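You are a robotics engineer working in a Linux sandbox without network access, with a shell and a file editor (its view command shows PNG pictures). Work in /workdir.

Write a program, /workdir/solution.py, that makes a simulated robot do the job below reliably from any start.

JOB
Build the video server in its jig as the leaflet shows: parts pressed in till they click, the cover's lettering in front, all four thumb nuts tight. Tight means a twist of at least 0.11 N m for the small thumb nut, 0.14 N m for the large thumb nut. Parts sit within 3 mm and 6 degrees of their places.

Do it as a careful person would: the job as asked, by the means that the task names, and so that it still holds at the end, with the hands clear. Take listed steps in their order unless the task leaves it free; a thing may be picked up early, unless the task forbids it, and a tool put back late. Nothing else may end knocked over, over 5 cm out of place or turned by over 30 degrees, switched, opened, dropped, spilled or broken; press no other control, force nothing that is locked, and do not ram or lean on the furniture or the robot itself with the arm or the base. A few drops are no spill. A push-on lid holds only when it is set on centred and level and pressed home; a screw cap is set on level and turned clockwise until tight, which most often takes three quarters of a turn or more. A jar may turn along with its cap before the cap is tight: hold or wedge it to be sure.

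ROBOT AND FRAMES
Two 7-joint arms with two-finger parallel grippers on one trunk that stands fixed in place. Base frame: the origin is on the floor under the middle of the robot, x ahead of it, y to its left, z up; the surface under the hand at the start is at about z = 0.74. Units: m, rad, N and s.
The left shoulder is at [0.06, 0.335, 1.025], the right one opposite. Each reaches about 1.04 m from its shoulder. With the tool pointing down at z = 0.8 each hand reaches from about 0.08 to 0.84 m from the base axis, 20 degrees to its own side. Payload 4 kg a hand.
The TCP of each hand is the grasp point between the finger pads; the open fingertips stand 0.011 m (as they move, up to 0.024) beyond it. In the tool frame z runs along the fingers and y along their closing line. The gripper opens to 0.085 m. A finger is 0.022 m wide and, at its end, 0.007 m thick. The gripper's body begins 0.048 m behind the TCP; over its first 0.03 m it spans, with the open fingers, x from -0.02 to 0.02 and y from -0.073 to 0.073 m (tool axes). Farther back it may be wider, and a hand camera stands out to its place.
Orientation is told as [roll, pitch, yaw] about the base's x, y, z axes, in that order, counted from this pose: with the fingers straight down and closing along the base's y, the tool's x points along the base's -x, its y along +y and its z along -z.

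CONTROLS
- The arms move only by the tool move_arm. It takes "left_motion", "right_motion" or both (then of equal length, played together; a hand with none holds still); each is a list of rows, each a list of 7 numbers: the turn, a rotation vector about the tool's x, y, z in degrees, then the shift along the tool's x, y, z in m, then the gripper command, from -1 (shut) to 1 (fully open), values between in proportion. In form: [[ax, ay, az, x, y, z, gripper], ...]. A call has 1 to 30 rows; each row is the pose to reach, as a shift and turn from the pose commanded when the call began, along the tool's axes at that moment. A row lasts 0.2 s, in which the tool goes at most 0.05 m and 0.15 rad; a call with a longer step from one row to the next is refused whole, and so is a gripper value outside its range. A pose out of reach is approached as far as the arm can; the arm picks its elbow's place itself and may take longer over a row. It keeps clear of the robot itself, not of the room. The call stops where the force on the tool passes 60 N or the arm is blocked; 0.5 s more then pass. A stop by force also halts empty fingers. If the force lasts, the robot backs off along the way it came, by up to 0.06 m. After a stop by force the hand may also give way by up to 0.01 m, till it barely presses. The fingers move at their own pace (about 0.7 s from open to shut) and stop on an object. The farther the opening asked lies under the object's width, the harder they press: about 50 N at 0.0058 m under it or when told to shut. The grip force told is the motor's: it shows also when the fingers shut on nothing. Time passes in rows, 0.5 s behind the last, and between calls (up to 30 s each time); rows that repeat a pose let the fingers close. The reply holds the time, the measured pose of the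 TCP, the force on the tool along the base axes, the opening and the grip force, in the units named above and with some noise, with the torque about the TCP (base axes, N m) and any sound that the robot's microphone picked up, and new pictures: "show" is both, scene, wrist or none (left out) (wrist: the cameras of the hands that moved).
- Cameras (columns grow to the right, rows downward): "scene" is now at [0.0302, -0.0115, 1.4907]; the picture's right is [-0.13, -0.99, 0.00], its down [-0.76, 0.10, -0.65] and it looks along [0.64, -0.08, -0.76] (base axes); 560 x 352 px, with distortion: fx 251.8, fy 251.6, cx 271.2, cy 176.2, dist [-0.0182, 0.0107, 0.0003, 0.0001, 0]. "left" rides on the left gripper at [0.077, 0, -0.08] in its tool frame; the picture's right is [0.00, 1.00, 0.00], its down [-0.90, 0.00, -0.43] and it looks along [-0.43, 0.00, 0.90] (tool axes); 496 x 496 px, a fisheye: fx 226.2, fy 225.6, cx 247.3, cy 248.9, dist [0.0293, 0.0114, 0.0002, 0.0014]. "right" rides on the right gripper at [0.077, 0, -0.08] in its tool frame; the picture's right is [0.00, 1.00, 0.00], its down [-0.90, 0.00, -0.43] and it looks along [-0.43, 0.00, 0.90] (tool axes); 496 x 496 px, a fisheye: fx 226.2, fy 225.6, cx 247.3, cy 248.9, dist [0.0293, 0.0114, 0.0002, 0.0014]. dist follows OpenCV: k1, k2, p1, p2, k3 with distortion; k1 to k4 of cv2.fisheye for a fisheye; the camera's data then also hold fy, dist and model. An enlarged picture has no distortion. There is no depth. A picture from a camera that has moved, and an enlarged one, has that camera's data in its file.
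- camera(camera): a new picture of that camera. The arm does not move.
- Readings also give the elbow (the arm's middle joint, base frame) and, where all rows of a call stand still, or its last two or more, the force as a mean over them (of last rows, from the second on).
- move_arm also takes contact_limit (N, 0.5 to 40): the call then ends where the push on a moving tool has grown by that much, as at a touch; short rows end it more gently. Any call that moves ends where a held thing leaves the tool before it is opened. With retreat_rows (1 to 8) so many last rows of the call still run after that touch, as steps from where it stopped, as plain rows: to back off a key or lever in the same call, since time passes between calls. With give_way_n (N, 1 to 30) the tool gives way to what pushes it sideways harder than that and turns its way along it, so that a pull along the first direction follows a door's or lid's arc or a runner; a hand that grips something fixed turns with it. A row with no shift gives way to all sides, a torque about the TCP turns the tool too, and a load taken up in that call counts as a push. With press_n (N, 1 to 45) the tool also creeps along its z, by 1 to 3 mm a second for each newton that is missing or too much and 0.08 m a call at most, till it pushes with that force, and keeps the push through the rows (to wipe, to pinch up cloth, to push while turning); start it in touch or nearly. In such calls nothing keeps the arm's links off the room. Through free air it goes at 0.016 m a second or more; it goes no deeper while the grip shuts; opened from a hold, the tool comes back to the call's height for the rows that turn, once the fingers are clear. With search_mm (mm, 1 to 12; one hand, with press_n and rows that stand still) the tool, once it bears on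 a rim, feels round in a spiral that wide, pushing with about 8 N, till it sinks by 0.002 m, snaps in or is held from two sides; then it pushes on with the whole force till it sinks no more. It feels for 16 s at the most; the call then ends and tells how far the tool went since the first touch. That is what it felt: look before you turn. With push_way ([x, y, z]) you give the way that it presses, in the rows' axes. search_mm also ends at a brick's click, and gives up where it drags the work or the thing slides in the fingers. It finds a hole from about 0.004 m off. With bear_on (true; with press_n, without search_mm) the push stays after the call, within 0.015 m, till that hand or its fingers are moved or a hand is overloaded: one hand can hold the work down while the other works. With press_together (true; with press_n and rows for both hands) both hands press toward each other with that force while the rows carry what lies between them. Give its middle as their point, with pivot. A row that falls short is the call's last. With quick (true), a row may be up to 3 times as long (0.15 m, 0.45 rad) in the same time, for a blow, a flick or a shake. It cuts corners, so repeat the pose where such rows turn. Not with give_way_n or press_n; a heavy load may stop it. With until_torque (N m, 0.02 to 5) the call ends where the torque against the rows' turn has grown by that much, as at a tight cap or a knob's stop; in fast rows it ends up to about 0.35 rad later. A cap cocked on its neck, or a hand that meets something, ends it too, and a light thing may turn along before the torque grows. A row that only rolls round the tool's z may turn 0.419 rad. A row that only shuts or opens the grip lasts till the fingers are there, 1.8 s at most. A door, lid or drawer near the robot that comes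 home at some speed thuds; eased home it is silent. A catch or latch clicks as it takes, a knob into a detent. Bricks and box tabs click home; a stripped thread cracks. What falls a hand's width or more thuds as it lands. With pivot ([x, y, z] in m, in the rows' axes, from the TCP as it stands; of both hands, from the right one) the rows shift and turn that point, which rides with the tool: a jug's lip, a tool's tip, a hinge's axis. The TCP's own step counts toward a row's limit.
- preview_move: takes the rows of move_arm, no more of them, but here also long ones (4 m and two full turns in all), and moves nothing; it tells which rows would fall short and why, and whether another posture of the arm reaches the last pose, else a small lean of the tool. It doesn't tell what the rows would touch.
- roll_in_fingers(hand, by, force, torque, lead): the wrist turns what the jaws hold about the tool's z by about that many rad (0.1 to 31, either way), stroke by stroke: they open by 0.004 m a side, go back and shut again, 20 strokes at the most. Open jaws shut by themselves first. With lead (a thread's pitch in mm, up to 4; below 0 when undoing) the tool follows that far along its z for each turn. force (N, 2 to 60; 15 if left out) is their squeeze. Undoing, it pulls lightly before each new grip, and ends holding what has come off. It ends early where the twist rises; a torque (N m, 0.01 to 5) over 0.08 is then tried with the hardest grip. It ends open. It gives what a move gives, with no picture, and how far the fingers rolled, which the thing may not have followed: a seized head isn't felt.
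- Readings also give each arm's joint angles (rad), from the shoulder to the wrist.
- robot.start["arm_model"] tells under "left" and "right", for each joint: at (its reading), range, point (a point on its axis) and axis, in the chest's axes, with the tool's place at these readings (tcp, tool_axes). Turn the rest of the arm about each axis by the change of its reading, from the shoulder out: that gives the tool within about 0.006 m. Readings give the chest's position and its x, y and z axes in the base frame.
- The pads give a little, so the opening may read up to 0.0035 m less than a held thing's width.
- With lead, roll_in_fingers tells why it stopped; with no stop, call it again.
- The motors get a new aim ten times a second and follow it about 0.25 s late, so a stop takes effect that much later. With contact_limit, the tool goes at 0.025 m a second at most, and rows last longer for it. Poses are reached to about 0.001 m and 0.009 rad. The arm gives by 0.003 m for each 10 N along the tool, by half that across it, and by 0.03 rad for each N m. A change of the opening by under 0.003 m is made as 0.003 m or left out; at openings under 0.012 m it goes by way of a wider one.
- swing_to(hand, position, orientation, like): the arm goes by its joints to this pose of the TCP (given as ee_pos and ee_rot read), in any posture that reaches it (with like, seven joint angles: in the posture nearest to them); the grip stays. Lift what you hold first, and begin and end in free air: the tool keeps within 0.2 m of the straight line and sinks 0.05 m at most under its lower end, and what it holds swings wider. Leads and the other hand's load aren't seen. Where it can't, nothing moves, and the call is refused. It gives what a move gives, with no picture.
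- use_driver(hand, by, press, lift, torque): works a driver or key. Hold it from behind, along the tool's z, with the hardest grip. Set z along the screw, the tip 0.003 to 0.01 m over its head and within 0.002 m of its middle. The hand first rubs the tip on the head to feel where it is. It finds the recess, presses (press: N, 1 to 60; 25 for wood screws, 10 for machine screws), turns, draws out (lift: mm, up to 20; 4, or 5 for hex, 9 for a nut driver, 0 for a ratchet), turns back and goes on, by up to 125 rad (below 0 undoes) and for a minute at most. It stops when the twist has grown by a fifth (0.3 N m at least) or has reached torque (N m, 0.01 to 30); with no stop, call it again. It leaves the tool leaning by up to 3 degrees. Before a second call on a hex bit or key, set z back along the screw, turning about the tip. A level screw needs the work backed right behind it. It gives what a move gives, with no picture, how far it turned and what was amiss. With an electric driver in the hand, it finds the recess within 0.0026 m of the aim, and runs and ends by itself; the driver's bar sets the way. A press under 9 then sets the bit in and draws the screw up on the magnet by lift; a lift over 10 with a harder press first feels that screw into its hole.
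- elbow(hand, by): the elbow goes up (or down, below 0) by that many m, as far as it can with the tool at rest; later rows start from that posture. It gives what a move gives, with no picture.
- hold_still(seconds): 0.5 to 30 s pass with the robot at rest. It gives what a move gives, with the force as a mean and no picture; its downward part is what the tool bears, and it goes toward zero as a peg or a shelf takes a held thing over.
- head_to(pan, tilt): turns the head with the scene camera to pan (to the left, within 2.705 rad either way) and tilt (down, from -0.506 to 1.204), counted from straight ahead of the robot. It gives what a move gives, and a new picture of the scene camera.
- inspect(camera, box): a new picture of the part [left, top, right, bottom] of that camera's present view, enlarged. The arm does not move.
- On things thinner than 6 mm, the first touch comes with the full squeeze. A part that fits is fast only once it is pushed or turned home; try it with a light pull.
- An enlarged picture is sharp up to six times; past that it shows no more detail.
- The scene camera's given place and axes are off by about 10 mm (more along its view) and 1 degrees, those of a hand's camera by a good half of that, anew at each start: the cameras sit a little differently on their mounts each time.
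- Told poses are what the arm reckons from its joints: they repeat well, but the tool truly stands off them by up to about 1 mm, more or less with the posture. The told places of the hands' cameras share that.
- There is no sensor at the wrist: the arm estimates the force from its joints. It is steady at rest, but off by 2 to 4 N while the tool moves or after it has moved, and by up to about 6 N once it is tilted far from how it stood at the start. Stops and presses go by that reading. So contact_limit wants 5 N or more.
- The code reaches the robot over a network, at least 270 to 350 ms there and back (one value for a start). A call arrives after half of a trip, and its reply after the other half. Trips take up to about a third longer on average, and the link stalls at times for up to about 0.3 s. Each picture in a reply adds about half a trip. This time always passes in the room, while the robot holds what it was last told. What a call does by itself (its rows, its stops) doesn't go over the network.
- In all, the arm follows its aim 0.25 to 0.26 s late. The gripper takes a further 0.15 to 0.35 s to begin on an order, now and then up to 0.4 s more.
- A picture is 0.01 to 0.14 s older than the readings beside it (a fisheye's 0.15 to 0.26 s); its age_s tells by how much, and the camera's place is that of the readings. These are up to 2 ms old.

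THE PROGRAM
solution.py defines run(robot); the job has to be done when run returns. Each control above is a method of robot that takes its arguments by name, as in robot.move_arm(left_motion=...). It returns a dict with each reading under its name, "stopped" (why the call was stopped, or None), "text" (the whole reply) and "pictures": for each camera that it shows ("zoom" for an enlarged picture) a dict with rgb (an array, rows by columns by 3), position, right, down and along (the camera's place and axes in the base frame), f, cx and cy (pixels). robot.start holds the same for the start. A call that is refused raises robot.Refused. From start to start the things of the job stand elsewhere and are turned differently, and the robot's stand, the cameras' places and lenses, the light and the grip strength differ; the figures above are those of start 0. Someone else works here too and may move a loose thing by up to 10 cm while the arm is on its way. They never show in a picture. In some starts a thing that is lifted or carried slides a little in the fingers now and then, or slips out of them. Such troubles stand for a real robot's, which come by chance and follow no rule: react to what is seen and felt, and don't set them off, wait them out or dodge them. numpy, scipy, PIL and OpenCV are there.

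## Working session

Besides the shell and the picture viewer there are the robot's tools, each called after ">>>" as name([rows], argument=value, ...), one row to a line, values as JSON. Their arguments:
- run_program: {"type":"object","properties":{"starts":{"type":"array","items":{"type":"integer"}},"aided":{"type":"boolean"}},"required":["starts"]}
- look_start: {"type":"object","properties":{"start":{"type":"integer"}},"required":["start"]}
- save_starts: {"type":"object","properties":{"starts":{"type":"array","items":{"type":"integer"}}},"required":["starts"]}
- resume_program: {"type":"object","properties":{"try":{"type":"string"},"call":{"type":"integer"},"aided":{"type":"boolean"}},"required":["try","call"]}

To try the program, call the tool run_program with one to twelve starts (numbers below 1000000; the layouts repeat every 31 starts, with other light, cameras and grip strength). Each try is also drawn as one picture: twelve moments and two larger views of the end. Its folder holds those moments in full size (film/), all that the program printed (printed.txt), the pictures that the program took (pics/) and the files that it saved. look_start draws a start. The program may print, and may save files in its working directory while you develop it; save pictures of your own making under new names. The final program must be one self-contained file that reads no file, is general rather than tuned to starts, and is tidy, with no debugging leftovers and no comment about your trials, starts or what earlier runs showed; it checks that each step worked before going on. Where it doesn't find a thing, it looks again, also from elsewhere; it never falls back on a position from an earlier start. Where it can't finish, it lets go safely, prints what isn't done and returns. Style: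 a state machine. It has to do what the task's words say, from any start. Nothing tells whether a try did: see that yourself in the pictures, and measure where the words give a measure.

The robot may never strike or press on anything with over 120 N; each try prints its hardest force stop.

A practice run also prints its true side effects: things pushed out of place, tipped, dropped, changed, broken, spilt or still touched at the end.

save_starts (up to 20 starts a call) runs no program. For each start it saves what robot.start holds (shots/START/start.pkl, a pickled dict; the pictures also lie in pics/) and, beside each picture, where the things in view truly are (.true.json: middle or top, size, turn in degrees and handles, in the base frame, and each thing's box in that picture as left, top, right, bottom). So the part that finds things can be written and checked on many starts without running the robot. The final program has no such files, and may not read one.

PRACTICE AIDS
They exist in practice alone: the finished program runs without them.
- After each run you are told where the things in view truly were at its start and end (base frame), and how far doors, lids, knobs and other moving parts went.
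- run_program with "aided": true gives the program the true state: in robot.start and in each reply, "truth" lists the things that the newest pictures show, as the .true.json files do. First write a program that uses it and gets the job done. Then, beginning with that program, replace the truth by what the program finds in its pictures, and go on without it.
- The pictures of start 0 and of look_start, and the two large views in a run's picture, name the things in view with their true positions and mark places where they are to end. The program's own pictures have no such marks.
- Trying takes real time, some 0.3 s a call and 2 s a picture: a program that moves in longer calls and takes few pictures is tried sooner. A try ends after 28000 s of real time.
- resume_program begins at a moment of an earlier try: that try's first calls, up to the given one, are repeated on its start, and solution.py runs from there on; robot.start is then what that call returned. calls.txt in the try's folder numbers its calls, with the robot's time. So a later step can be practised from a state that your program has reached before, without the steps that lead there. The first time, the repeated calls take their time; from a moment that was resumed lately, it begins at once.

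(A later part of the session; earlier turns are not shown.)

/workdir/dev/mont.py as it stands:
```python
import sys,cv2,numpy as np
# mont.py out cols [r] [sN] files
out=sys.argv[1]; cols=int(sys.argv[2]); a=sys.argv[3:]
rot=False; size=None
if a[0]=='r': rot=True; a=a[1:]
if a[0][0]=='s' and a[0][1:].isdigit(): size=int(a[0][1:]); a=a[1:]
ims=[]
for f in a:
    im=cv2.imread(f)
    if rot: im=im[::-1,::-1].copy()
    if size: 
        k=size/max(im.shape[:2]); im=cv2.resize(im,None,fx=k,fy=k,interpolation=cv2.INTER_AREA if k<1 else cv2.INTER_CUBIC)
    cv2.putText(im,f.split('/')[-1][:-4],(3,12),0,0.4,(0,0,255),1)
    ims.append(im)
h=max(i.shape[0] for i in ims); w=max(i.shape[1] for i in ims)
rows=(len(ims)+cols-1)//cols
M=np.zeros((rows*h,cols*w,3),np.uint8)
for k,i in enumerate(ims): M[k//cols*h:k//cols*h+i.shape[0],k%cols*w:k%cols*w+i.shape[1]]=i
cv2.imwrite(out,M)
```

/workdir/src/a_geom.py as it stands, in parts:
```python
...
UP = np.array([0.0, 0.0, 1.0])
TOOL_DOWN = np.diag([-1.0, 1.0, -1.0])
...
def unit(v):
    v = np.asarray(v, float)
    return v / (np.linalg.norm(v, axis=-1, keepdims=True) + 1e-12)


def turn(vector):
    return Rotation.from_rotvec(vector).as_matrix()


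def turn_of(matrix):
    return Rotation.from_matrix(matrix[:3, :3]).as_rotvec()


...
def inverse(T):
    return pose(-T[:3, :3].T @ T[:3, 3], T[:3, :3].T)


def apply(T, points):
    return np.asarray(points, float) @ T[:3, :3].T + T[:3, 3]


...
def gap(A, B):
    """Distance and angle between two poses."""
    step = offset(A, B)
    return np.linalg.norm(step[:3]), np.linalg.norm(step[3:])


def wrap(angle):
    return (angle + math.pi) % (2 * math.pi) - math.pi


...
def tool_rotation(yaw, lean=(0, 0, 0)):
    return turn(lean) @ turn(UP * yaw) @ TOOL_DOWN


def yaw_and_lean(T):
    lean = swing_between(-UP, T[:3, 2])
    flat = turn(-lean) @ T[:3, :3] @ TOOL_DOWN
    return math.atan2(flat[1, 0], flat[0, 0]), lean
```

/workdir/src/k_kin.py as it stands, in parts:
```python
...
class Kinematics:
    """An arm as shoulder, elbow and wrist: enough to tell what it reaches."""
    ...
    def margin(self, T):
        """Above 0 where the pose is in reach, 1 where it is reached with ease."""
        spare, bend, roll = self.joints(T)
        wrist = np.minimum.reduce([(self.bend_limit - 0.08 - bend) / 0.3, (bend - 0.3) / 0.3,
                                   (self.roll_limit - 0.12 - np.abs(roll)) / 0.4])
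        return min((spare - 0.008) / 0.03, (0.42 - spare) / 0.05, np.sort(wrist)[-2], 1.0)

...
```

```bash
cd /workdir; sed -i 's/(0.42 - spare)/(0.47 - spare)/' src/k_kin.py; cat > src/c_cam.py <<'E'

# ---------------------------------------------------------------- pictures

def camera_pose(data):
    axes = np.array([data['right'], data['down'], data['along']], float).T
    return pose(data['position'], Rotation.from_matrix(axes).as_matrix())


class View:
    """An enlarged picture, which is a pinhole view, with the hand as it stood."""

    def __init__(self, data, told, tool=None, opening=None):
        self.rgb = np.asarray(data['rgb'])
        self.f, self.centre = data['f'], np.array([data['cx'], data['cy']], float)
        self.pose, self.tool, self.opening = told, tool, opening
        self.size = np.array(self.rgb.shape[1::-1])

    def project(self, points):
        local = (np.asarray(points) - self.pose[:3, 3]) @ self.pose[:3, :3]
        return self.centre + self.f * local[..., :2] / np.maximum(local[..., 2:], 1e-3)

    def rays(self, pixels):
        flat = (np.asarray(pixels, float) - self.centre) / self.f
        return unit(np.concatenate([flat, np.ones_like(flat[..., :1])], -1) @ self.pose[:3, :3].T)

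    def on_level(self, pixels, z):
        rays = self.rays(pixels)
        return self.pose[:3, 3] + rays * (z - self.pose[2, 3]) / np.minimum(rays[..., 2:], -0.02)

    def holds(self, pixels, border=2):
        return np.all((pixels >= border) & (pixels <= self.size - 1 - border), axis=-1)

E
cat > src/m_hand.py <<'E'

# ---------------------------------------------------------------- a hand and its camera

FULL_OPENING = 0.085


class Trouble(Exception):
    """A step did not work out; the state machine decides where to go on."""


class Hand:
    def __init__(self, robot, name):
        self.robot, self.name = robot, name
        self.kinematics = Kinematics(robot.start, name)
        self.reply = robot.start
        self.lens = robot.start['pictures'][name]
        self.told_mount = inverse(self.pose) @ camera_pose(self.lens)
        self.mount = self.told_mount.copy()
        self.asked = FULL_OPENING

    @property
    def pose(self):
        rotation = Rotation.from_euler('xyz', self.reply[self.name + '_ee_rot']).as_matrix()
        return pose(self.reply[self.name + '_ee_pos'], rotation @ TOOL_DOWN)

    @property
    def opening(self):
        return self.reply[self.name + '_width']

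    @property
    def force(self):
        return np.array(self.reply.get(self.name + '_mean force', self.reply[self.name + '_wrist_force']))

    def send(self, poses, **options):
        """One call of move_arm through these poses, counted from where the tool stands."""
        home = inverse(self.pose)
        grip = float(np.clip(2 * self.asked / FULL_OPENING - 1, -1, 1))
        rows = [[*np.degrees(turn_of(home @ T)).tolist(), *(home @ T)[:3, 3].tolist(), grip] for T in poses]
        self.reply = self.robot.move_arm(**{self.name + '_motion': rows}, **options)
        return self.reply

    def line(self, start, goal, roll, step, swing):
        """Poses along a straight line, turning the way that the last joint has room for."""
        (yaw0, lean0), (yaw1, lean1) = yaw_and_lean(start), yaw_and_lean(goal)
        yaw = wrap(yaw1 - yaw0)
        wanted = self.kinematics.roll(goal) - roll
        if gap(start, goal)[1] > 0.2:
            yaw += 2 * math.pi * round((wanted - yaw) / (2 * math.pi))
        shift = goal[:3, 3] - start[:3, 3]
        count = max(1, math.ceil(np.linalg.norm(shift) / step),
                    math.ceil(math.hypot(abs(yaw), np.linalg.norm(lean1 - lean0)) / swing))
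        shares = np.arange(1, count + 1) / count
        return [pose(start[:3, 3] + s * shift, tool_rotation(yaw0 + s * yaw, lean0 + s * (lean1 - lean0)))
                for s in shares]

    def move(self, *goals, step=0.04, swing=0.125, **options):
        """Straight lines through the goals. Returns False if the tool was stopped on the way."""
        path, start, roll = [], self.pose, self.reply[self.name + '_joint angles'][6]
        for goal in goals:
            path += self.line(start, goal, roll, step, swing)
            start, roll = goal, self.kinematics.roll(goal)
        while path:
            count = math.ceil(len(path) / math.ceil(len(path) / 24))
            reply = self.send(path[:count], **options)
            if reply['stopped'] or gap(self.pose, path[count - 1])[0] > 0.006:
                return False
            path = path[count:]
        return True

    def set_opening(self, opening):
        self.asked = opening
        self.send([self.pose])

    def look(self, points, border=0.1):
        """An enlarged picture of the part of the camera's view in which these points lie."""
        local = apply(inverse(self.pose @ self.mount), points)
        radius = np.hypot(local[:, 0], local[:, 1]) + 1e-9
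        angle = np.minimum(np.arctan2(radius, local[:, 2]), 0.95)
        angle = angle * np.polyval([*self.lens['dist'][::-1], 1.0], angle ** 2)
        pixels = self.lens['f'] * local[:, :2] * (angle / radius)[:, None] + [self.lens['cx'], self.lens['cy']]
        middle = (pixels.min(0) + pixels.max(0)) / 2
        size = self.lens['rgb'].shape[0]
        half = int(np.clip(np.ptp(pixels, axis=0).max() * (0.5 + border), 42, 0.36 * size))
        u, v = np.clip(middle, half + 0.08 * size, 0.92 * size - half).astype(int).tolist()
        reply = self.robot.inspect(camera=self.name, box=[u - half, v - half, u + half, v + half])
        data = reply['pictures']['zoom']
        tool = camera_pose(data) @ inverse(self.told_mount)
        return View(data, tool @ self.mount, tool, self.opening)

E
cat > dev/e2.py <<'E'
import pickle
def cube(c,r): return np.array(c)+r*np.array([[1,0,0],[-1,0,0],[0,1,0],[0,-1,0],[0,0,1],[0,0,-1.]])
def run(robot):
    R=Hand(robot,'right'); L=Hand(robot,'left')
    T={}
    for t in robot.start['truth']: T.setdefault(t['name'],t)
    out=[]
    def rec(name,A,v):
        out.append(dict(name=name,hand=A.name,rgb=v.rgb,f=v.f,cx=v.centre[0],cy=v.centre[1],tool=v.tool,mount=A.told_mount,opening=v.opening,other=(L if A is R else R).pose,other_opening=(L if A is R else R).opening))
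    def survey(A,name,c,rad,yaws,h,lean=0.0,zmin=0.87):
        c=np.array(c); rd=unit((c-A.kinematics.shoulder)*[1,1,0])
        for yaw in yaws:
            for k in (0,0.1,0.2,0.3,0.4,0.5):
                Rt=tool_rotation(yaw,np.cross(rd,UP)*k)@turn([0,lean,0])
                P=pose(c-Rt[:,2]*h+Rt[:,0]*(0.077-(h+0.08)*0.478),Rt)
                if A.kinematics.margin(P)>0.2: break
            else: print('skip',name,yaw); continue
            up=lambda Q: pose([Q[0,3],Q[1,3],max(Q[2,3],zmin)],Q[:3,:3])
            ok=A.move(up(A.pose),up(P),P)
            if not ok: print(A.reply['text'][:200])
            rec(name,A,A.look(cube(c,rad),0.0))
    Y=(0,-1.57,-3.14,1.57)
    L.move(pose([0.4,0.35,1.05],TOOL_DOWN))
    survey(R,'chassis',[0.58,-0.07,0.77],0.13,Y,0.14,zmin=0.9)
    survey(R,'chassisL',[0.58,-0.02,0.77],0.07,Y,0.12,zmin=0.9)
    survey(R,'chassisR',[0.58,-0.13,0.77],0.07,Y,0.12,zmin=0.9)
    survey(R,'board',T['main board']['centre'],0.075,Y,0.12,zmin=0.89)
    survey(R,'sink',T['heat sink']['centre'],0.035,Y,0.09)
    survey(R,'cage',T['disk cage']['centre'],0.07,Y,0.11)
    survey(R,'disk',[0.735,-0.36,0.783],0.08,Y,0.11)
    survey(R,'fan',T['cooling fan']['centre'],0.03,Y,0.07)
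    survey(R,'lnut',T['large thumb nut']['centre'],0.02,Y[:2],0.06)
    R.move(pose([0.5,-0.3,0.92],R.pose[:3,:3]),pose([0.45,-0.3,1.0],TOOL_DOWN))
    survey(L,'snut',[0.58,0.13,0.753],0.02,Y[:2],0.06,zmin=0.9)
    survey(L,'mem',T['memory module']['centre'],0.045,Y,0.12,zmin=0.9)
    survey(L,'net',T['network card']['centre'],0.035,Y,0.08,zmin=0.9)
    survey(L,'holder',[0.61,0.19,0.75],0.035,Y[:2],0.12,zmin=0.9)
    survey(L,'pow',T['power block']['centre'],0.03,Y,0.12,zmin=0.9)
    survey(L,'cover',[0.74,0.165,0.81],0.14,Y,0.14,zmin=0.93)
    L.move(pose([0.55,0.2,1.0],L.pose[:3,:3]))
    L.move(pose([0.55,0.2,1.0],tool_rotation(0)))
    Rr=tool_rotation(-1.57)@turn([0,-1.13,0])
    Rr=tool_rotation(1.57,[1.13,0,0])
    R.move(pose([0.5,-0.2,1.0],TOOL_DOWN))
    print(R.kinematics.margin(pose([0.52,-0.06,1.03],Rr)), R.move(pose([0.52,-0.06,1.03],Rr)))
    for yaw in (-1.57,-3.14):
        L.move(pose([0.52,0.15,0.98],tool_rotation(yaw)))
        for w in (0.085,0.045,0.015,0):
            L.set_opening(w)
            rec('grip',R,R.look(cube([0.52,0.15,1.04],0.10),0.0))
            if yaw==-1.57: rec('own',L,L.look(apply(L.pose,cube([0,0,0],0.06)),0.0))
    pickle.dump(out,open('survey.pkl','wb'))
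    print([(i,o['name']) for i,o in enumerate(out) if i==0 or out[i-1]['name']!=o['name']])
E
cat src/a_geom.py src/c_cam.py src/k_kin.py src/m_hand.py dev/e2.py > solution.py
```

```text
(no output)
```

>>> run_program(starts=[19], aided=true)

```text
start 19: the program crashed; ended at 361 s after 131 calls; force stops 0; side effects: none; picture: runs/008_start19/film.png
truly, at the start (base frame, m): main board middle [0.73, -0.04, 0.766], turned -90.0 degrees; server cover middle [0.74, 0.165, 0.804], turned -90.0 degrees; small thumb nut middle [0.58, 0.08, 0.753], turned -90.0 degrees; small thumb nut middle [0.58, 0.13, 0.753], turned -90.0 degrees; heat sink middle [0.78, -0.139, 0.76], turned -103.0 degrees; memory module middle [0.635, 0.11, 0.763], turned -90.0 degrees; network card middle [0.587, 0.285, 0.753], turned 76.0 degrees; power block middle [0.627, 0.25, 0.761], turned -90.0 degrees; cooling fan middle [0.568, -0.351, 0.753], turned -31.0 degrees; disk cage middle [0.73, -0.25, 0.763], turned -90.0 degrees; small disk middle [0.735, -0.33, 0.783], turned -90.0 degrees; small disk middle [0.735, -0.39, 0.783], turned -90.0 degrees; large thumb nut middle [0.617, -0.226, 0.754], turned -152.0 degrees; large thumb nut middle [0.6, -0.275, 0.754], turned -90.0 degrees; server chassis middle [0.58, -0.07, 0.797], turned -90.0 degrees; server kit board middle [0.655, -0.07, 0.749], turned -90.0 degrees
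truly, at the end (base frame, m): main board middle [0.73, -0.04, 0.766], turned -90.0 degrees; server cover middle [0.711, 0.194, 0.804], turned -90.0 degrees; small thumb nut middle [0.58, 0.08, 0.753], turned -90.0 degrees; small thumb nut middle [0.58, 0.13, 0.753], turned -90.0 degrees; heat sink middle [0.78, -0.139, 0.76], turned -103.0 degrees; memory module middle [0.635, 0.11, 0.763], turned -90.0 degrees; network card middle [0.587, 0.285, 0.753], turned 76.0 degrees; power block middle [0.627, 0.25, 0.761], turned -90.0 degrees; cooling fan middle [0.568, -0.351, 0.753], turned -31.0 degrees; disk cage middle [0.73, -0.25, 0.763], turned -90.0 degrees; small disk middle [0.735, -0.33, 0.783], turned -90.0 degrees; small disk middle [0.735, -0.39, 0.783], turned -90.0 degrees; large thumb nut middle [0.617, -0.226, 0.754], turned -152.0 degrees; large thumb nut middle [0.6, -0.275, 0.754], turned -90.0 degrees; server kit board middle [0.655, -0.07, 0.749], turned -90.0 degrees; server leaflet middle [0.92, -0.07, 0.873], turned -90.0 degrees
time_s: 209.8
left_ee_pos: [0.576, 0.1381, 0.8995]
left_ee_rot: [0.002, -0.003, -1.112]
left_wrist_force: [0.1, 0.7, 1.0]
left_ft_torque: [-0.17, 0.03, 0.05]
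left_width: 0.0852
left_grasp_force: 0.2
l
time_s: 241.4
left_ee_pos: [0.6368, 0.0938, 0.9]
left_ee_rot: [0.002, -0.003, -0.909]
left_wrist_force: [0.0, 0.4, 2.0]
left_ft_torque: [-0.03, 0.09, 0.12]
left_width: 0.0852
left_grasp_force: 0.0
lef
time_s: 259.4
left_ee_pos: [0.6294, 0.1222, 0.8994]
left_ee_rot: [-0.002, -0.004, 0.224]
left_wrist_force: [0.3, 0.6, 2.2]
left_ft_torque: [-0.08, -0.06, 0.11]
left_width: 0.0852
left_grasp_force: 0.0
time_s: 281.6
left_ee_pos: [0.587, 0.2841, 0.9005]
left_ee_rot: [0.003, -0.002, 0.74]
left_wrist_force: [1.0, 2.2, 2.0]
left_ft_torque: [-0.38, 0.1, 0.13]
left_width: 0.0852
left_grasp_force: 0.1
left
time_s: 300.1
left_ee_pos: [0.6114, 0.1727, 0.8997]
left_ee_rot: [-0.003, 0.0, -0.956]
left_wrist_force: [0.1, 0.8, 1.5]
left_ft_torque: [-0.12, -0.02, 0.17]
left_width: 0.0852
left_grasp_force: 0.1
l
time_s: 330.8
left_ee_pos: [0.6289, 0.2338, 0.8997]
left_ee_rot: [0.0, 0.0, -0.838]
left_wrist_force: [0.3, 0.8, 0.3]
left_ft_torque: [-0.07, -0.02, 0.3]
left_width: 0.0852
left_grasp_force: 0.0
left_
time_s: 349.2
left_ee_pos: [0.622, 0.2633, 0.8994]
left_ee_rot: [0.005, 0.002, 0.59]
left_wrist_force: [0.1, 0.4, 1.4]
left_ft_torque: [-0.08, -0.09, 0.06]
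left_width: 0.0852
left_grasp_force: 0.0
lef
Traceback (most recent call last):
  File "solution.py", line 309, in run
    survey(L,'cover',[0.74,0.165,0.81],0.14,Y,0.14,zmin=0.93)
    ~~~~~~^^^^^^^^^^^^^^^^^^^^^^^^^^^^^^^^^^^^^^^^^^^^^^^^^^^
  File "solution.py", line 289, in survey
    ok=A.move(up(A.pose),up(P),P)
  File "solution.py", line 245, in move
    reply = self.send(path[:count], **options)
  File "solution.py", line 220, in send
    self.reply = self.robot.move_arm(**{self.name + '_motion': rows}, **options)
                 ~~~~~~~~~~~~~~~~~~~^^^^^^^^^^^^^^^^^^^^^^^^^^^^^^^^^^^^^^^^^^^^
Refused: row 1 steps farther than a row can; nothing moved
```

```bash
cd /workdir; python3 - <<'E'
s=open('src/m_hand.py').read()
s=s.replace("wanted = self.kinematics.roll(goal) - roll","wanted = self.kinematics.roll_sense * (roll - self.kinematics.roll(goal))")
s=s.replace("""            if reply['stopped'] or gap(self.pose, path[count - 1])[0] > 0.006:
""","""            distance, angle = gap(self.pose, path[count - 1])
            if reply['stopped'] or distance > 0.006 or angle > 0.02:
""")
open('src/m_hand.py','w').write(s)
s=open('dev/e2.py').read()
s=s.replace("if not ok: print(A.reply['text'][:200])","if not ok: print('short',name,yaw,gap(A.pose,P))\n            print(name,[t['centre'] for t in A.reply['truth'] if t['name']=='server cover']) if name=='cover' else 0")
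s=s.replace("    def survey(","        pickle.dump(out,open('survey.pkl','wb'))\n    def survey(")
open('dev/e2.py','w').write(s)
E
cat src/a_geom.py src/c_cam.py src/k_kin.py src/m_hand.py dev/e2.py > solution.py; ls runs/008_start19/film; python3 dev/mont.py v/a.png 3 s500 runs/008_start19/film/0[0679]* runs/008_start19/film/1*
```

```text
00_0s.png
01_22s.png
02_46s.png
03_69s.png
04_92s.png
05_116s.png
06_153s.png
07_182s.png
08_220s.png
09_267s.png
10_321s.png
11_361s.png
```

View /workdir/v/a.png

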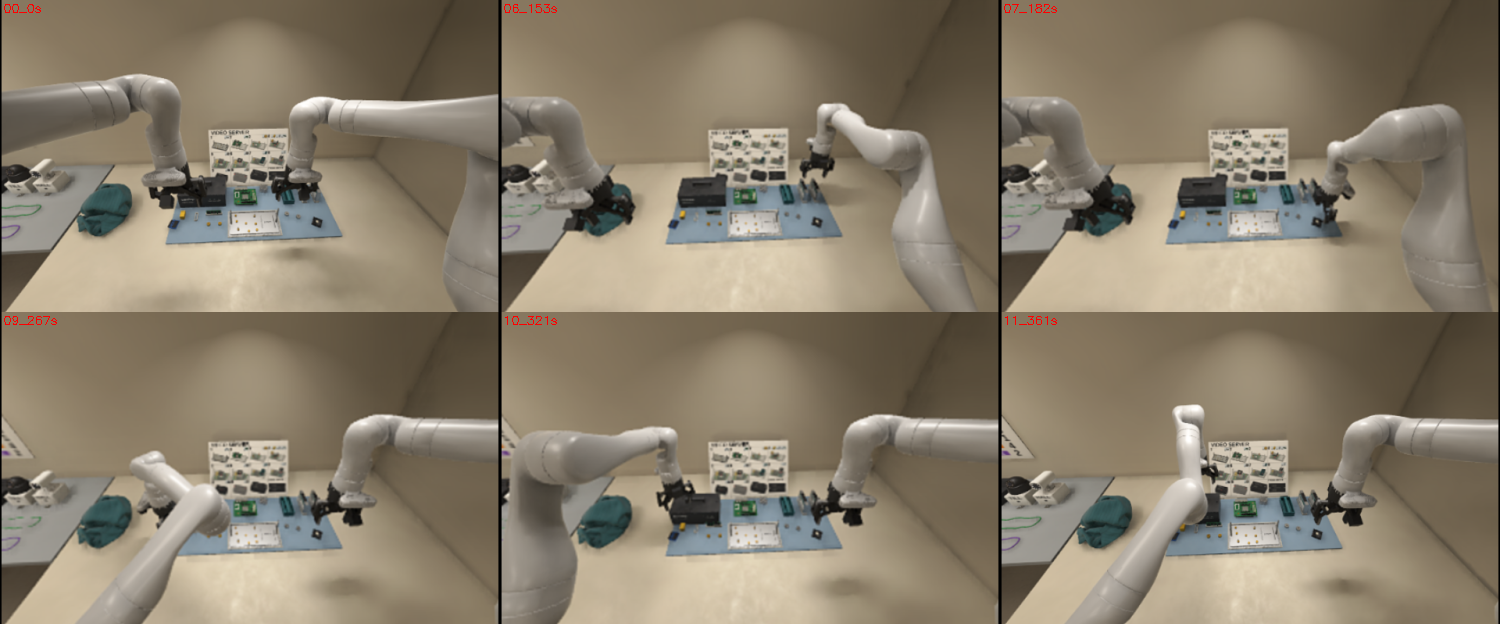

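>>> run_program(starts=[19], aided=true)

```text
start 19: the program ran to its end; ended at 388 s after 154 calls; force stops 0; side effects: none; picture: runs/009_start19/film.png
truly, at the start (base frame, m): main board middle [0.73, -0.04, 0.766], turned -90.0 degrees; server cover middle [0.74, 0.165, 0.804], turned -90.0 degrees; small thumb nut middle [0.58, 0.08, 0.753], turned -90.0 degrees; small thumb nut middle [0.58, 0.13, 0.753], turned -90.0 degrees; heat sink middle [0.78, -0.139, 0.76], turned -103.0 degrees; memory module middle [0.635, 0.11, 0.763], turned -90.0 degrees; network card middle [0.587, 0.285, 0.753], turned 76.0 degrees; power block middle [0.627, 0.25, 0.761], turned -90.0 degrees; cooling fan middle [0.568, -0.351, 0.753], turned -31.0 degrees; disk cage middle [0.73, -0.25, 0.763], turned -90.0 degrees; small disk middle [0.735, -0.33, 0.783], turned -90.0 degrees; small disk middle [0.735, -0.39, 0.783], turned -90.0 degrees; large thumb nut middle [0.617, -0.226, 0.754], turned -152.0 degrees; large thumb nut middle [0.6, -0.275, 0.754], turned -90.0 degrees; server chassis middle [0.58, -0.07, 0.797], turned -90.0 degrees; server kit board middle [0.655, -0.07, 0.749], turned -90.0 degrees
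truly, at the end (base frame, m): main board middle [0.73, -0.04, 0.766], turned -90.0 degrees; server cover middle [0.74, 0.165, 0.804], turned -90.0 degrees; small thumb nut middle [0.58, 0.08, 0.753], turned -90.0 degrees; small thumb nut middle [0.58, 0.13, 0.753], turned -90.0 degrees; heat sink middle [0.78, -0.139, 0.76], turned -103.0 degrees; memory module middle [0.635, 0.11, 0.763], turned -90.0 degrees; network card middle [0.587, 0.285, 0.753], turned 76.0 degrees; power block middle [0.627, 0.25, 0.761], turned -90.0 degrees; cooling fan middle [0.568, -0.351, 0.753], turned -31.0 degrees; disk cage middle [0.73, -0.25, 0.763], turned -90.0 degrees; small disk middle [0.735, -0.33, 0.783], turned -90.0 degrees; small disk middle [0.735, -0.39, 0.783], turned -90.0 degrees; large thumb nut middle [0.617, -0.226, 0.754], turned -152.0 degrees; large thumb nut middle [0.6, -0.275, 0.754], turned -90.0 degrees; server chassis middle [0.58, -0.07, 0.797], turned -90.0 degrees; server kit board middle [0.655, -0.07, 0.749], turned -90.0 degrees
cover [[0.74, 0.165, 0.804]]
cover [[0.74, 0.165, 0.804]]
cover [[0.74, 0.165, 0.804]]
cover [[0.74, 0.165, 0.804]]
1.0 True
[(0, 'chassis'), (4, 'chassisL'), (8, 'chassisR'), (12, 'board'), (16, 'sink'), (20, 'cage'), (24, 'disk'), (28, 'fan'), (32, 'lnut'), (34, 'snut'), (36, 'mem'), (40, 'net'), (44, 'holder'), (46, 'pow'), (50, 'cover'), (54, 'grip'), (55, 'own'), (56, 'grip'), (57, 'own'), (58, 'grip'), (59, 'own'), (60, 'grip'), (61, 'own'), (62, 'grip')]
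```

```bash
cd /workdir; cat > dev/lib.py <<'E'
import pickle,glob,sys,os,time
_ns=globals()
for _f in sorted(glob.glob('/workdir/src/*.py')): exec(compile(open(_f).read(),_f,'exec'),_ns)
np.set_printoptions(precision=4,suppress=True,linewidth=200)
def load(path):
    out=[]
    for o in pickle.load(open(path,'rb')):
        v=View(o,o['tool']@o['mount'],o['tool'],o['opening']); v.o=o; v.name=o['name']; v.hand=o['hand']; v.mount=o['mount']; out.append(v)
    return out
def tile(ims,cols,path,size=None):
    ims=[cv2.resize(i,(size,size*i.shape[0]//i.shape[1]),interpolation=cv2.INTER_AREA if size<i.shape[1] else cv2.INTER_CUBIC) if size else i for i in ims]
    h=max(i.shape[0] for i in ims); w=max(i.shape[1] for i in ims); rows=(len(ims)+cols-1)//cols
    M=np.zeros((rows*h,cols*w,3),np.uint8)
    for k,i in enumerate(ims): M[k//cols*h:k//cols*h+i.shape[0],k%cols*w:k%cols*w+i.shape[1]]=i
    cv2.imwrite(path,M[...,::-1])
E
cat > dev/t.py <<'E'
from lib import *
V=load('runs/009_start19/survey.pkl')
def ortho(v,T,ax,off,x0,x1,y0,y1,res=0.00033):
    xs=np.arange(x0,x1,res); ys=np.arange(y0,y1,res); X,Y=np.meshgrid(xs,ys)
    P=np.zeros(X.shape+(3,)); P[...,ax[0]]=X; P[...,ax[1]]=Y; P[...,3-ax[0]-ax[1]]=off
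    uv=v.project(apply(T,P)).astype(np.float32)
    im=cv2.remap(v.rgb,uv[...,0],uv[...,1],cv2.INTER_CUBIC)
    im=(255*(im/255.)**0.6).astype(np.uint8)
    for x in np.arange(np.ceil(x0/0.02)*0.02,x1,0.02):
        u=int((x-x0)/res); im[::4,u]=(255,0,0); cv2.putText(im,f'{x*1000:.0f}',(u+2,12),0,0.4,(255,0,0),1)
    for y in np.arange(np.ceil(y0/0.02)*0.02,y1,0.02):
        u=int((y-y0)/res); im[u,::4]=(255,0,0); cv2.putText(im,f'{y*1000:.0f}',(2,u-2),0,0.4,(255,0,0),1)
    return im
ims=[]
for i in (54,58,62,65):
    v=V[i]; T=v.o['other']; c=apply(inverse(T),v.pose[:3,3]); print(c,v.o['other_opening'])
    if abs(c[0])>abs(c[1]): ims.append(ortho(v,T,(1,2),0.012*np.sign(c[0]),-0.1,0.1,-0.15,0.04))
    else: ims.append(ortho(v,T,(0,2),0,-0.07,0.13,-0.15,0.04))
tile(ims,2,'v/a.png')
E
PYTHONPATH=dev python3 dev/t.py
```

```text
Traceback (most recent call last):
  File "/workdir/dev/t.py", line 1, in <module>
    from lib import *
  File "/workdir/dev/lib.py", line 3, in <module>
    for _f in sorted(glob.glob('/workdir/src/*.py')): exec(compile(open(_f).read(),_f,'exec'),_ns)
                                                      ~~~~^^^^^^^^^^^^^^^^^^^^^^^^^^^^^^^^^^^^^^^^
  File "/workdir/src/a_geom.py", line 10, in <module>
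    import cv2
ModuleNotFoundError: No module named 'cv2'
```

View /workdir/v/a.png

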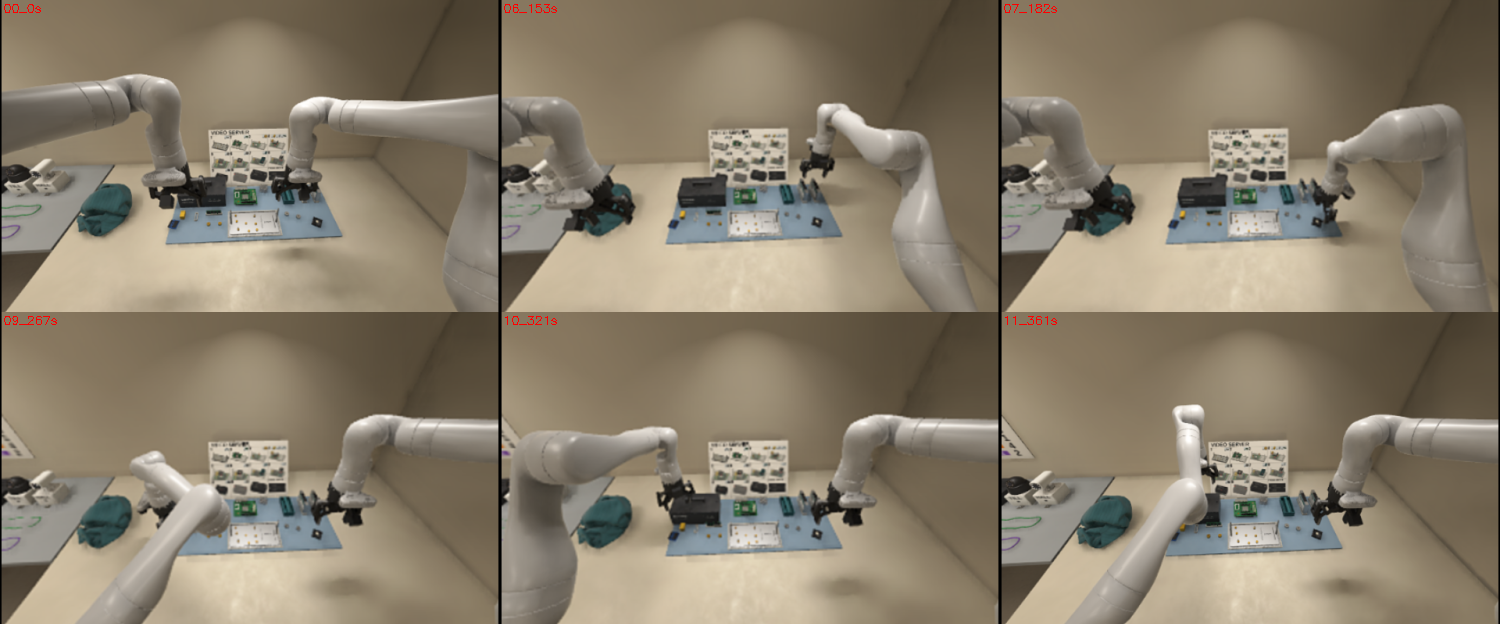

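```bash
cd /workdir; python3 dev/t.py
```

```text
[-0.316   0.0001 -0.0114] 0.0852
[-0.316   0.0002 -0.0115] 0.0153
[-0.0029  0.3143 -0.0131] 0.0849
[-0.0029  0.3143 -0.0131] 0.0
```

View /workdir/v/a.png

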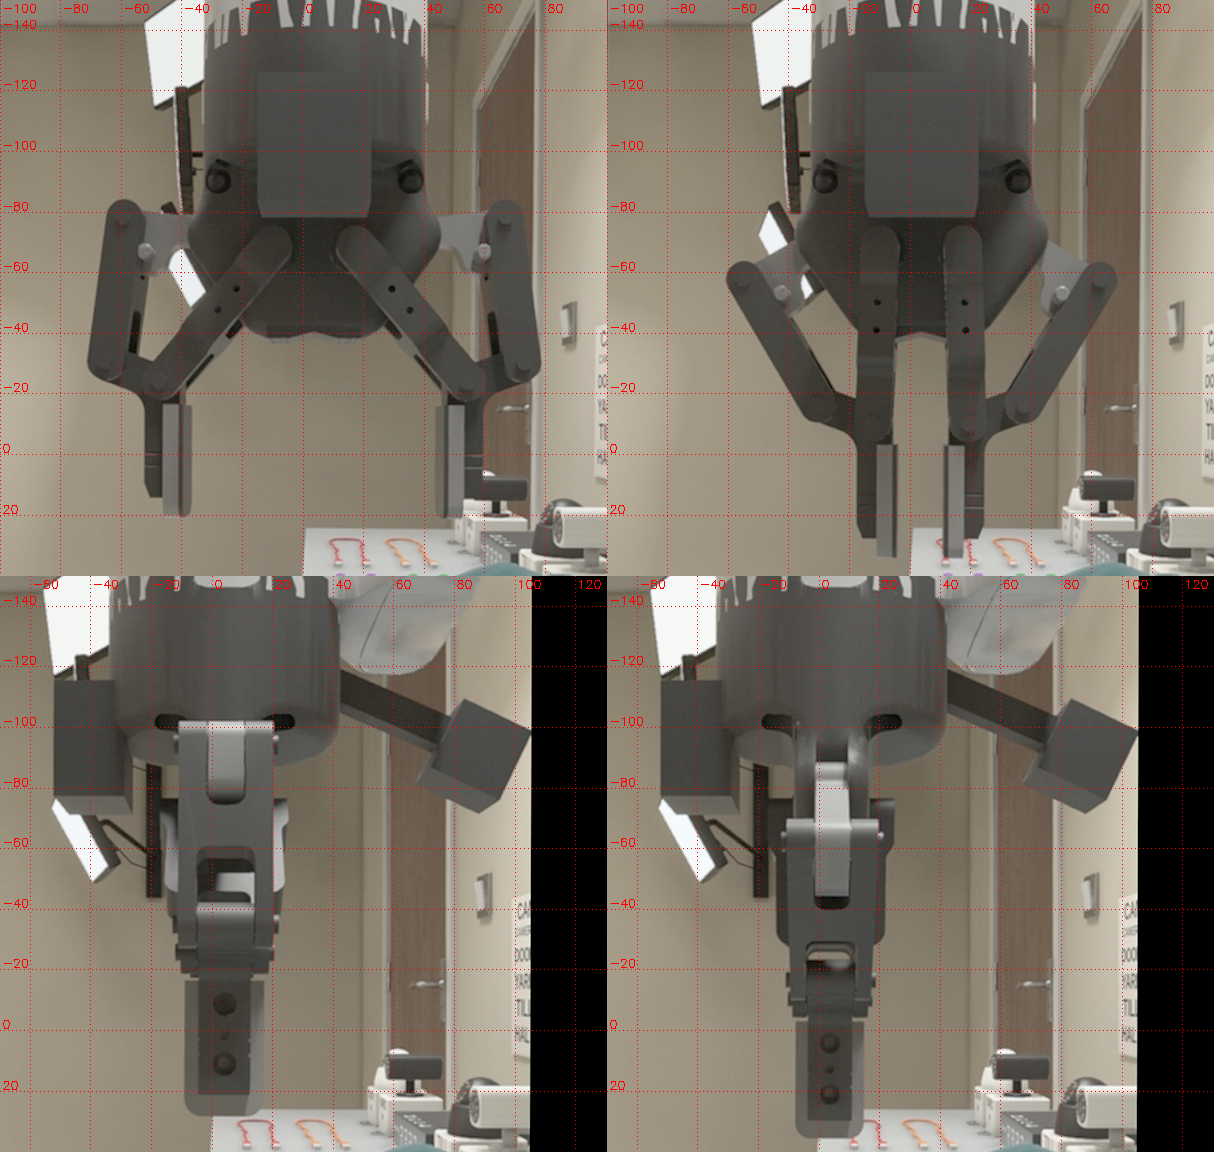

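```bash
cd /workdir; cat >> dev/lib.py <<'E'
def ortho(v,T,ax,off,x0,x1,y0,y1,res=0.00033,grid=0.01,gam=0.7):
    xs=np.arange(x0,x1,res); ys=np.arange(y0,y1,res); X,Y=np.meshgrid(xs,ys)
    P=np.zeros(X.shape+(3,)); P[...,ax[0]]=X; P[...,ax[1]]=Y; P[...,3-ax[0]-ax[1]]=off
    uv=v.project(apply(T,P)).astype(np.float32)
    im=cv2.remap(v.rgb,uv[...,0],uv[...,1],cv2.INTER_CUBIC)
    im=(255*(im/255.)**gam).astype(np.uint8)
    for x in np.arange(np.ceil(x0/grid)*grid,x1-res,grid):
        u=int(round((x-x0)/res)); im[::6,u]=(255,0,0); cv2.putText(im,f'{x*1000:.0f}',(u+2,12),0,0.35,(255,0,0),1)
    for y in np.arange(np.ceil(y0/grid)*grid,y1-res,grid):
        u=int(round((y-y0)/res)); im[u,::6]=(255,0,0); cv2.putText(im,f'{y*1000:.0f}',(2,u-2),0,0.35,(255,0,0),1)
    return im
E
cat > dev/t.py <<'E'
from lib import *
from scipy.optimize import least_squares
V=load('runs/009_start19/survey.pkl')
C=pose([0.58,-0.07,0.748])
obs=[]
for i in range(12):
    v=V[i]; a=v.rgb.astype(float)+1
    m=((a[...,0]/a[...,2]>1.9)&(a[...,1]/a[...,2]>1.5)&(a[...,0]>60)).astype(np.uint8)
    n,l,s,c=cv2.connectedComponentsWithStats(m)
    for k in range(1,n):
        if s[k,4]>60:
            p=apply(inverse(C),v.on_level(c[k],0.754))
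            if abs(p[0])<0.06 and abs(p[1])<0.11: obs.append((i,c[k],p))
P0=[]
for i,c,p in obs:
    if i==0: P0.append(p)
P0=np.array(P0); print(P0*1000)
O=[(i,c,np.argmin(np.linalg.norm(P0-p,axis=1))) for i,c,p in obs]
def f(x):
    D=pose(x[:3],turn(x[3:6])); P=x[6:].reshape(-1,3); r=[]
    for i,c,k in O:
        v=V[i]; v.pose=v.tool@v.mount@D
        r.append(v.project(apply(C,P[k]))-c)
    return np.r_[np.concatenate(r),x[:3]/0.02,(P[:,2]-0.006)/0.0003]
s=least_squares(f,np.r_[np.zeros(6),P0.ravel()],loss='soft_l1',x_scale=0.001)
print(s.x[:6],s.x[6:].reshape(-1,3)*1000,np.median(np.abs(s.fun)))
f(s.x); np.save('dev/cal19r.npy',s.x[:6])
tile([ortho(V[i],C,(1,0),0.003,-0.125,0.125,-0.075,0.075,0.00033) for i in (0,1,2,3)],2,'v/a.png')
E
python3 dev/t.py
```

```text
[[-51.5206  22.2661   6.    ]
 [-41.6902  65.575    6.    ]
 [-17.9283 -10.8014   6.    ]
 [-13.3966  32.4938   6.    ]
 [ -0.908   72.6777   6.    ]
 [ 21.6159  -9.1529   6.    ]
 [ 29.19    76.5505   6.    ]]
[ 0.0005  0.0092  0.0021  0.0031  0.0116 -0.0055] [[-42.3171  23.8363   5.9833]
 [-33.8659  68.6351   5.9802]
 [ -8.8482  -8.3196   5.9839]
 [ -4.0508  35.0026   5.9013]
 [  6.9591  76.1465   6.2097]
 [ 32.0105  -5.5907   4.9828]
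 [ 36.6297  80.0787   6.5663]] 1.2256669471575776
```

View /workdir/v/a.png

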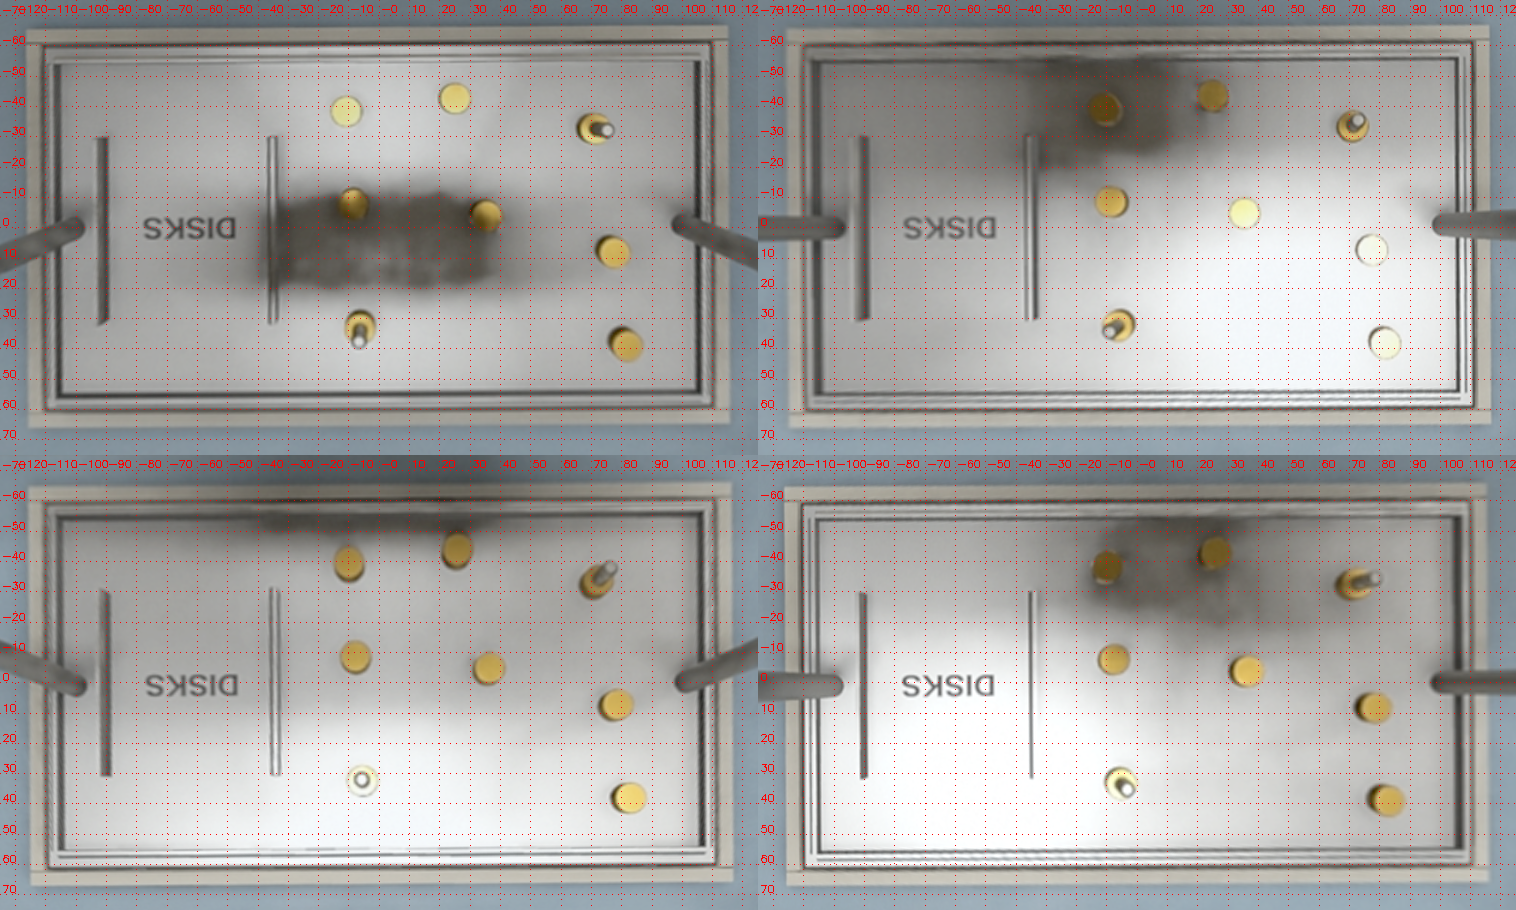

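```bash
cd /workdir; cat > dev/t.py <<'E'
from lib import *
V=load('runs/009_start19/survey.pkl')
x=np.load('dev/cal19r.npy')
for v in V:
    if v.hand=='right': v.pose=v.tool@v.mount@pose(x[:3],turn(x[3:]))
B=pose([0.73,-0.04,0.758])
for i in (12,13,14,15): print(apply(inverse(B),V[i].pose[:3,3]))
tile([ortho(V[i],B,(1,0),0.002,-0.065,0.065,-0.058,0.058,0.00018) for i in (12,13,14,15)],2,'v/a.png')
tile([V[i].rgb for i in (16,17,20,21,22,24,25,26,28,29,32,44)],4,'v/b.png',380)
E
python3 dev/t.py
```

```text
[-0.0873 -0.0147  0.1953]
[-0.0181  0.043   0.2097]
[ 0.0319 -0.0074  0.212 ]
[-0.0193 -0.0582  0.2058]
```

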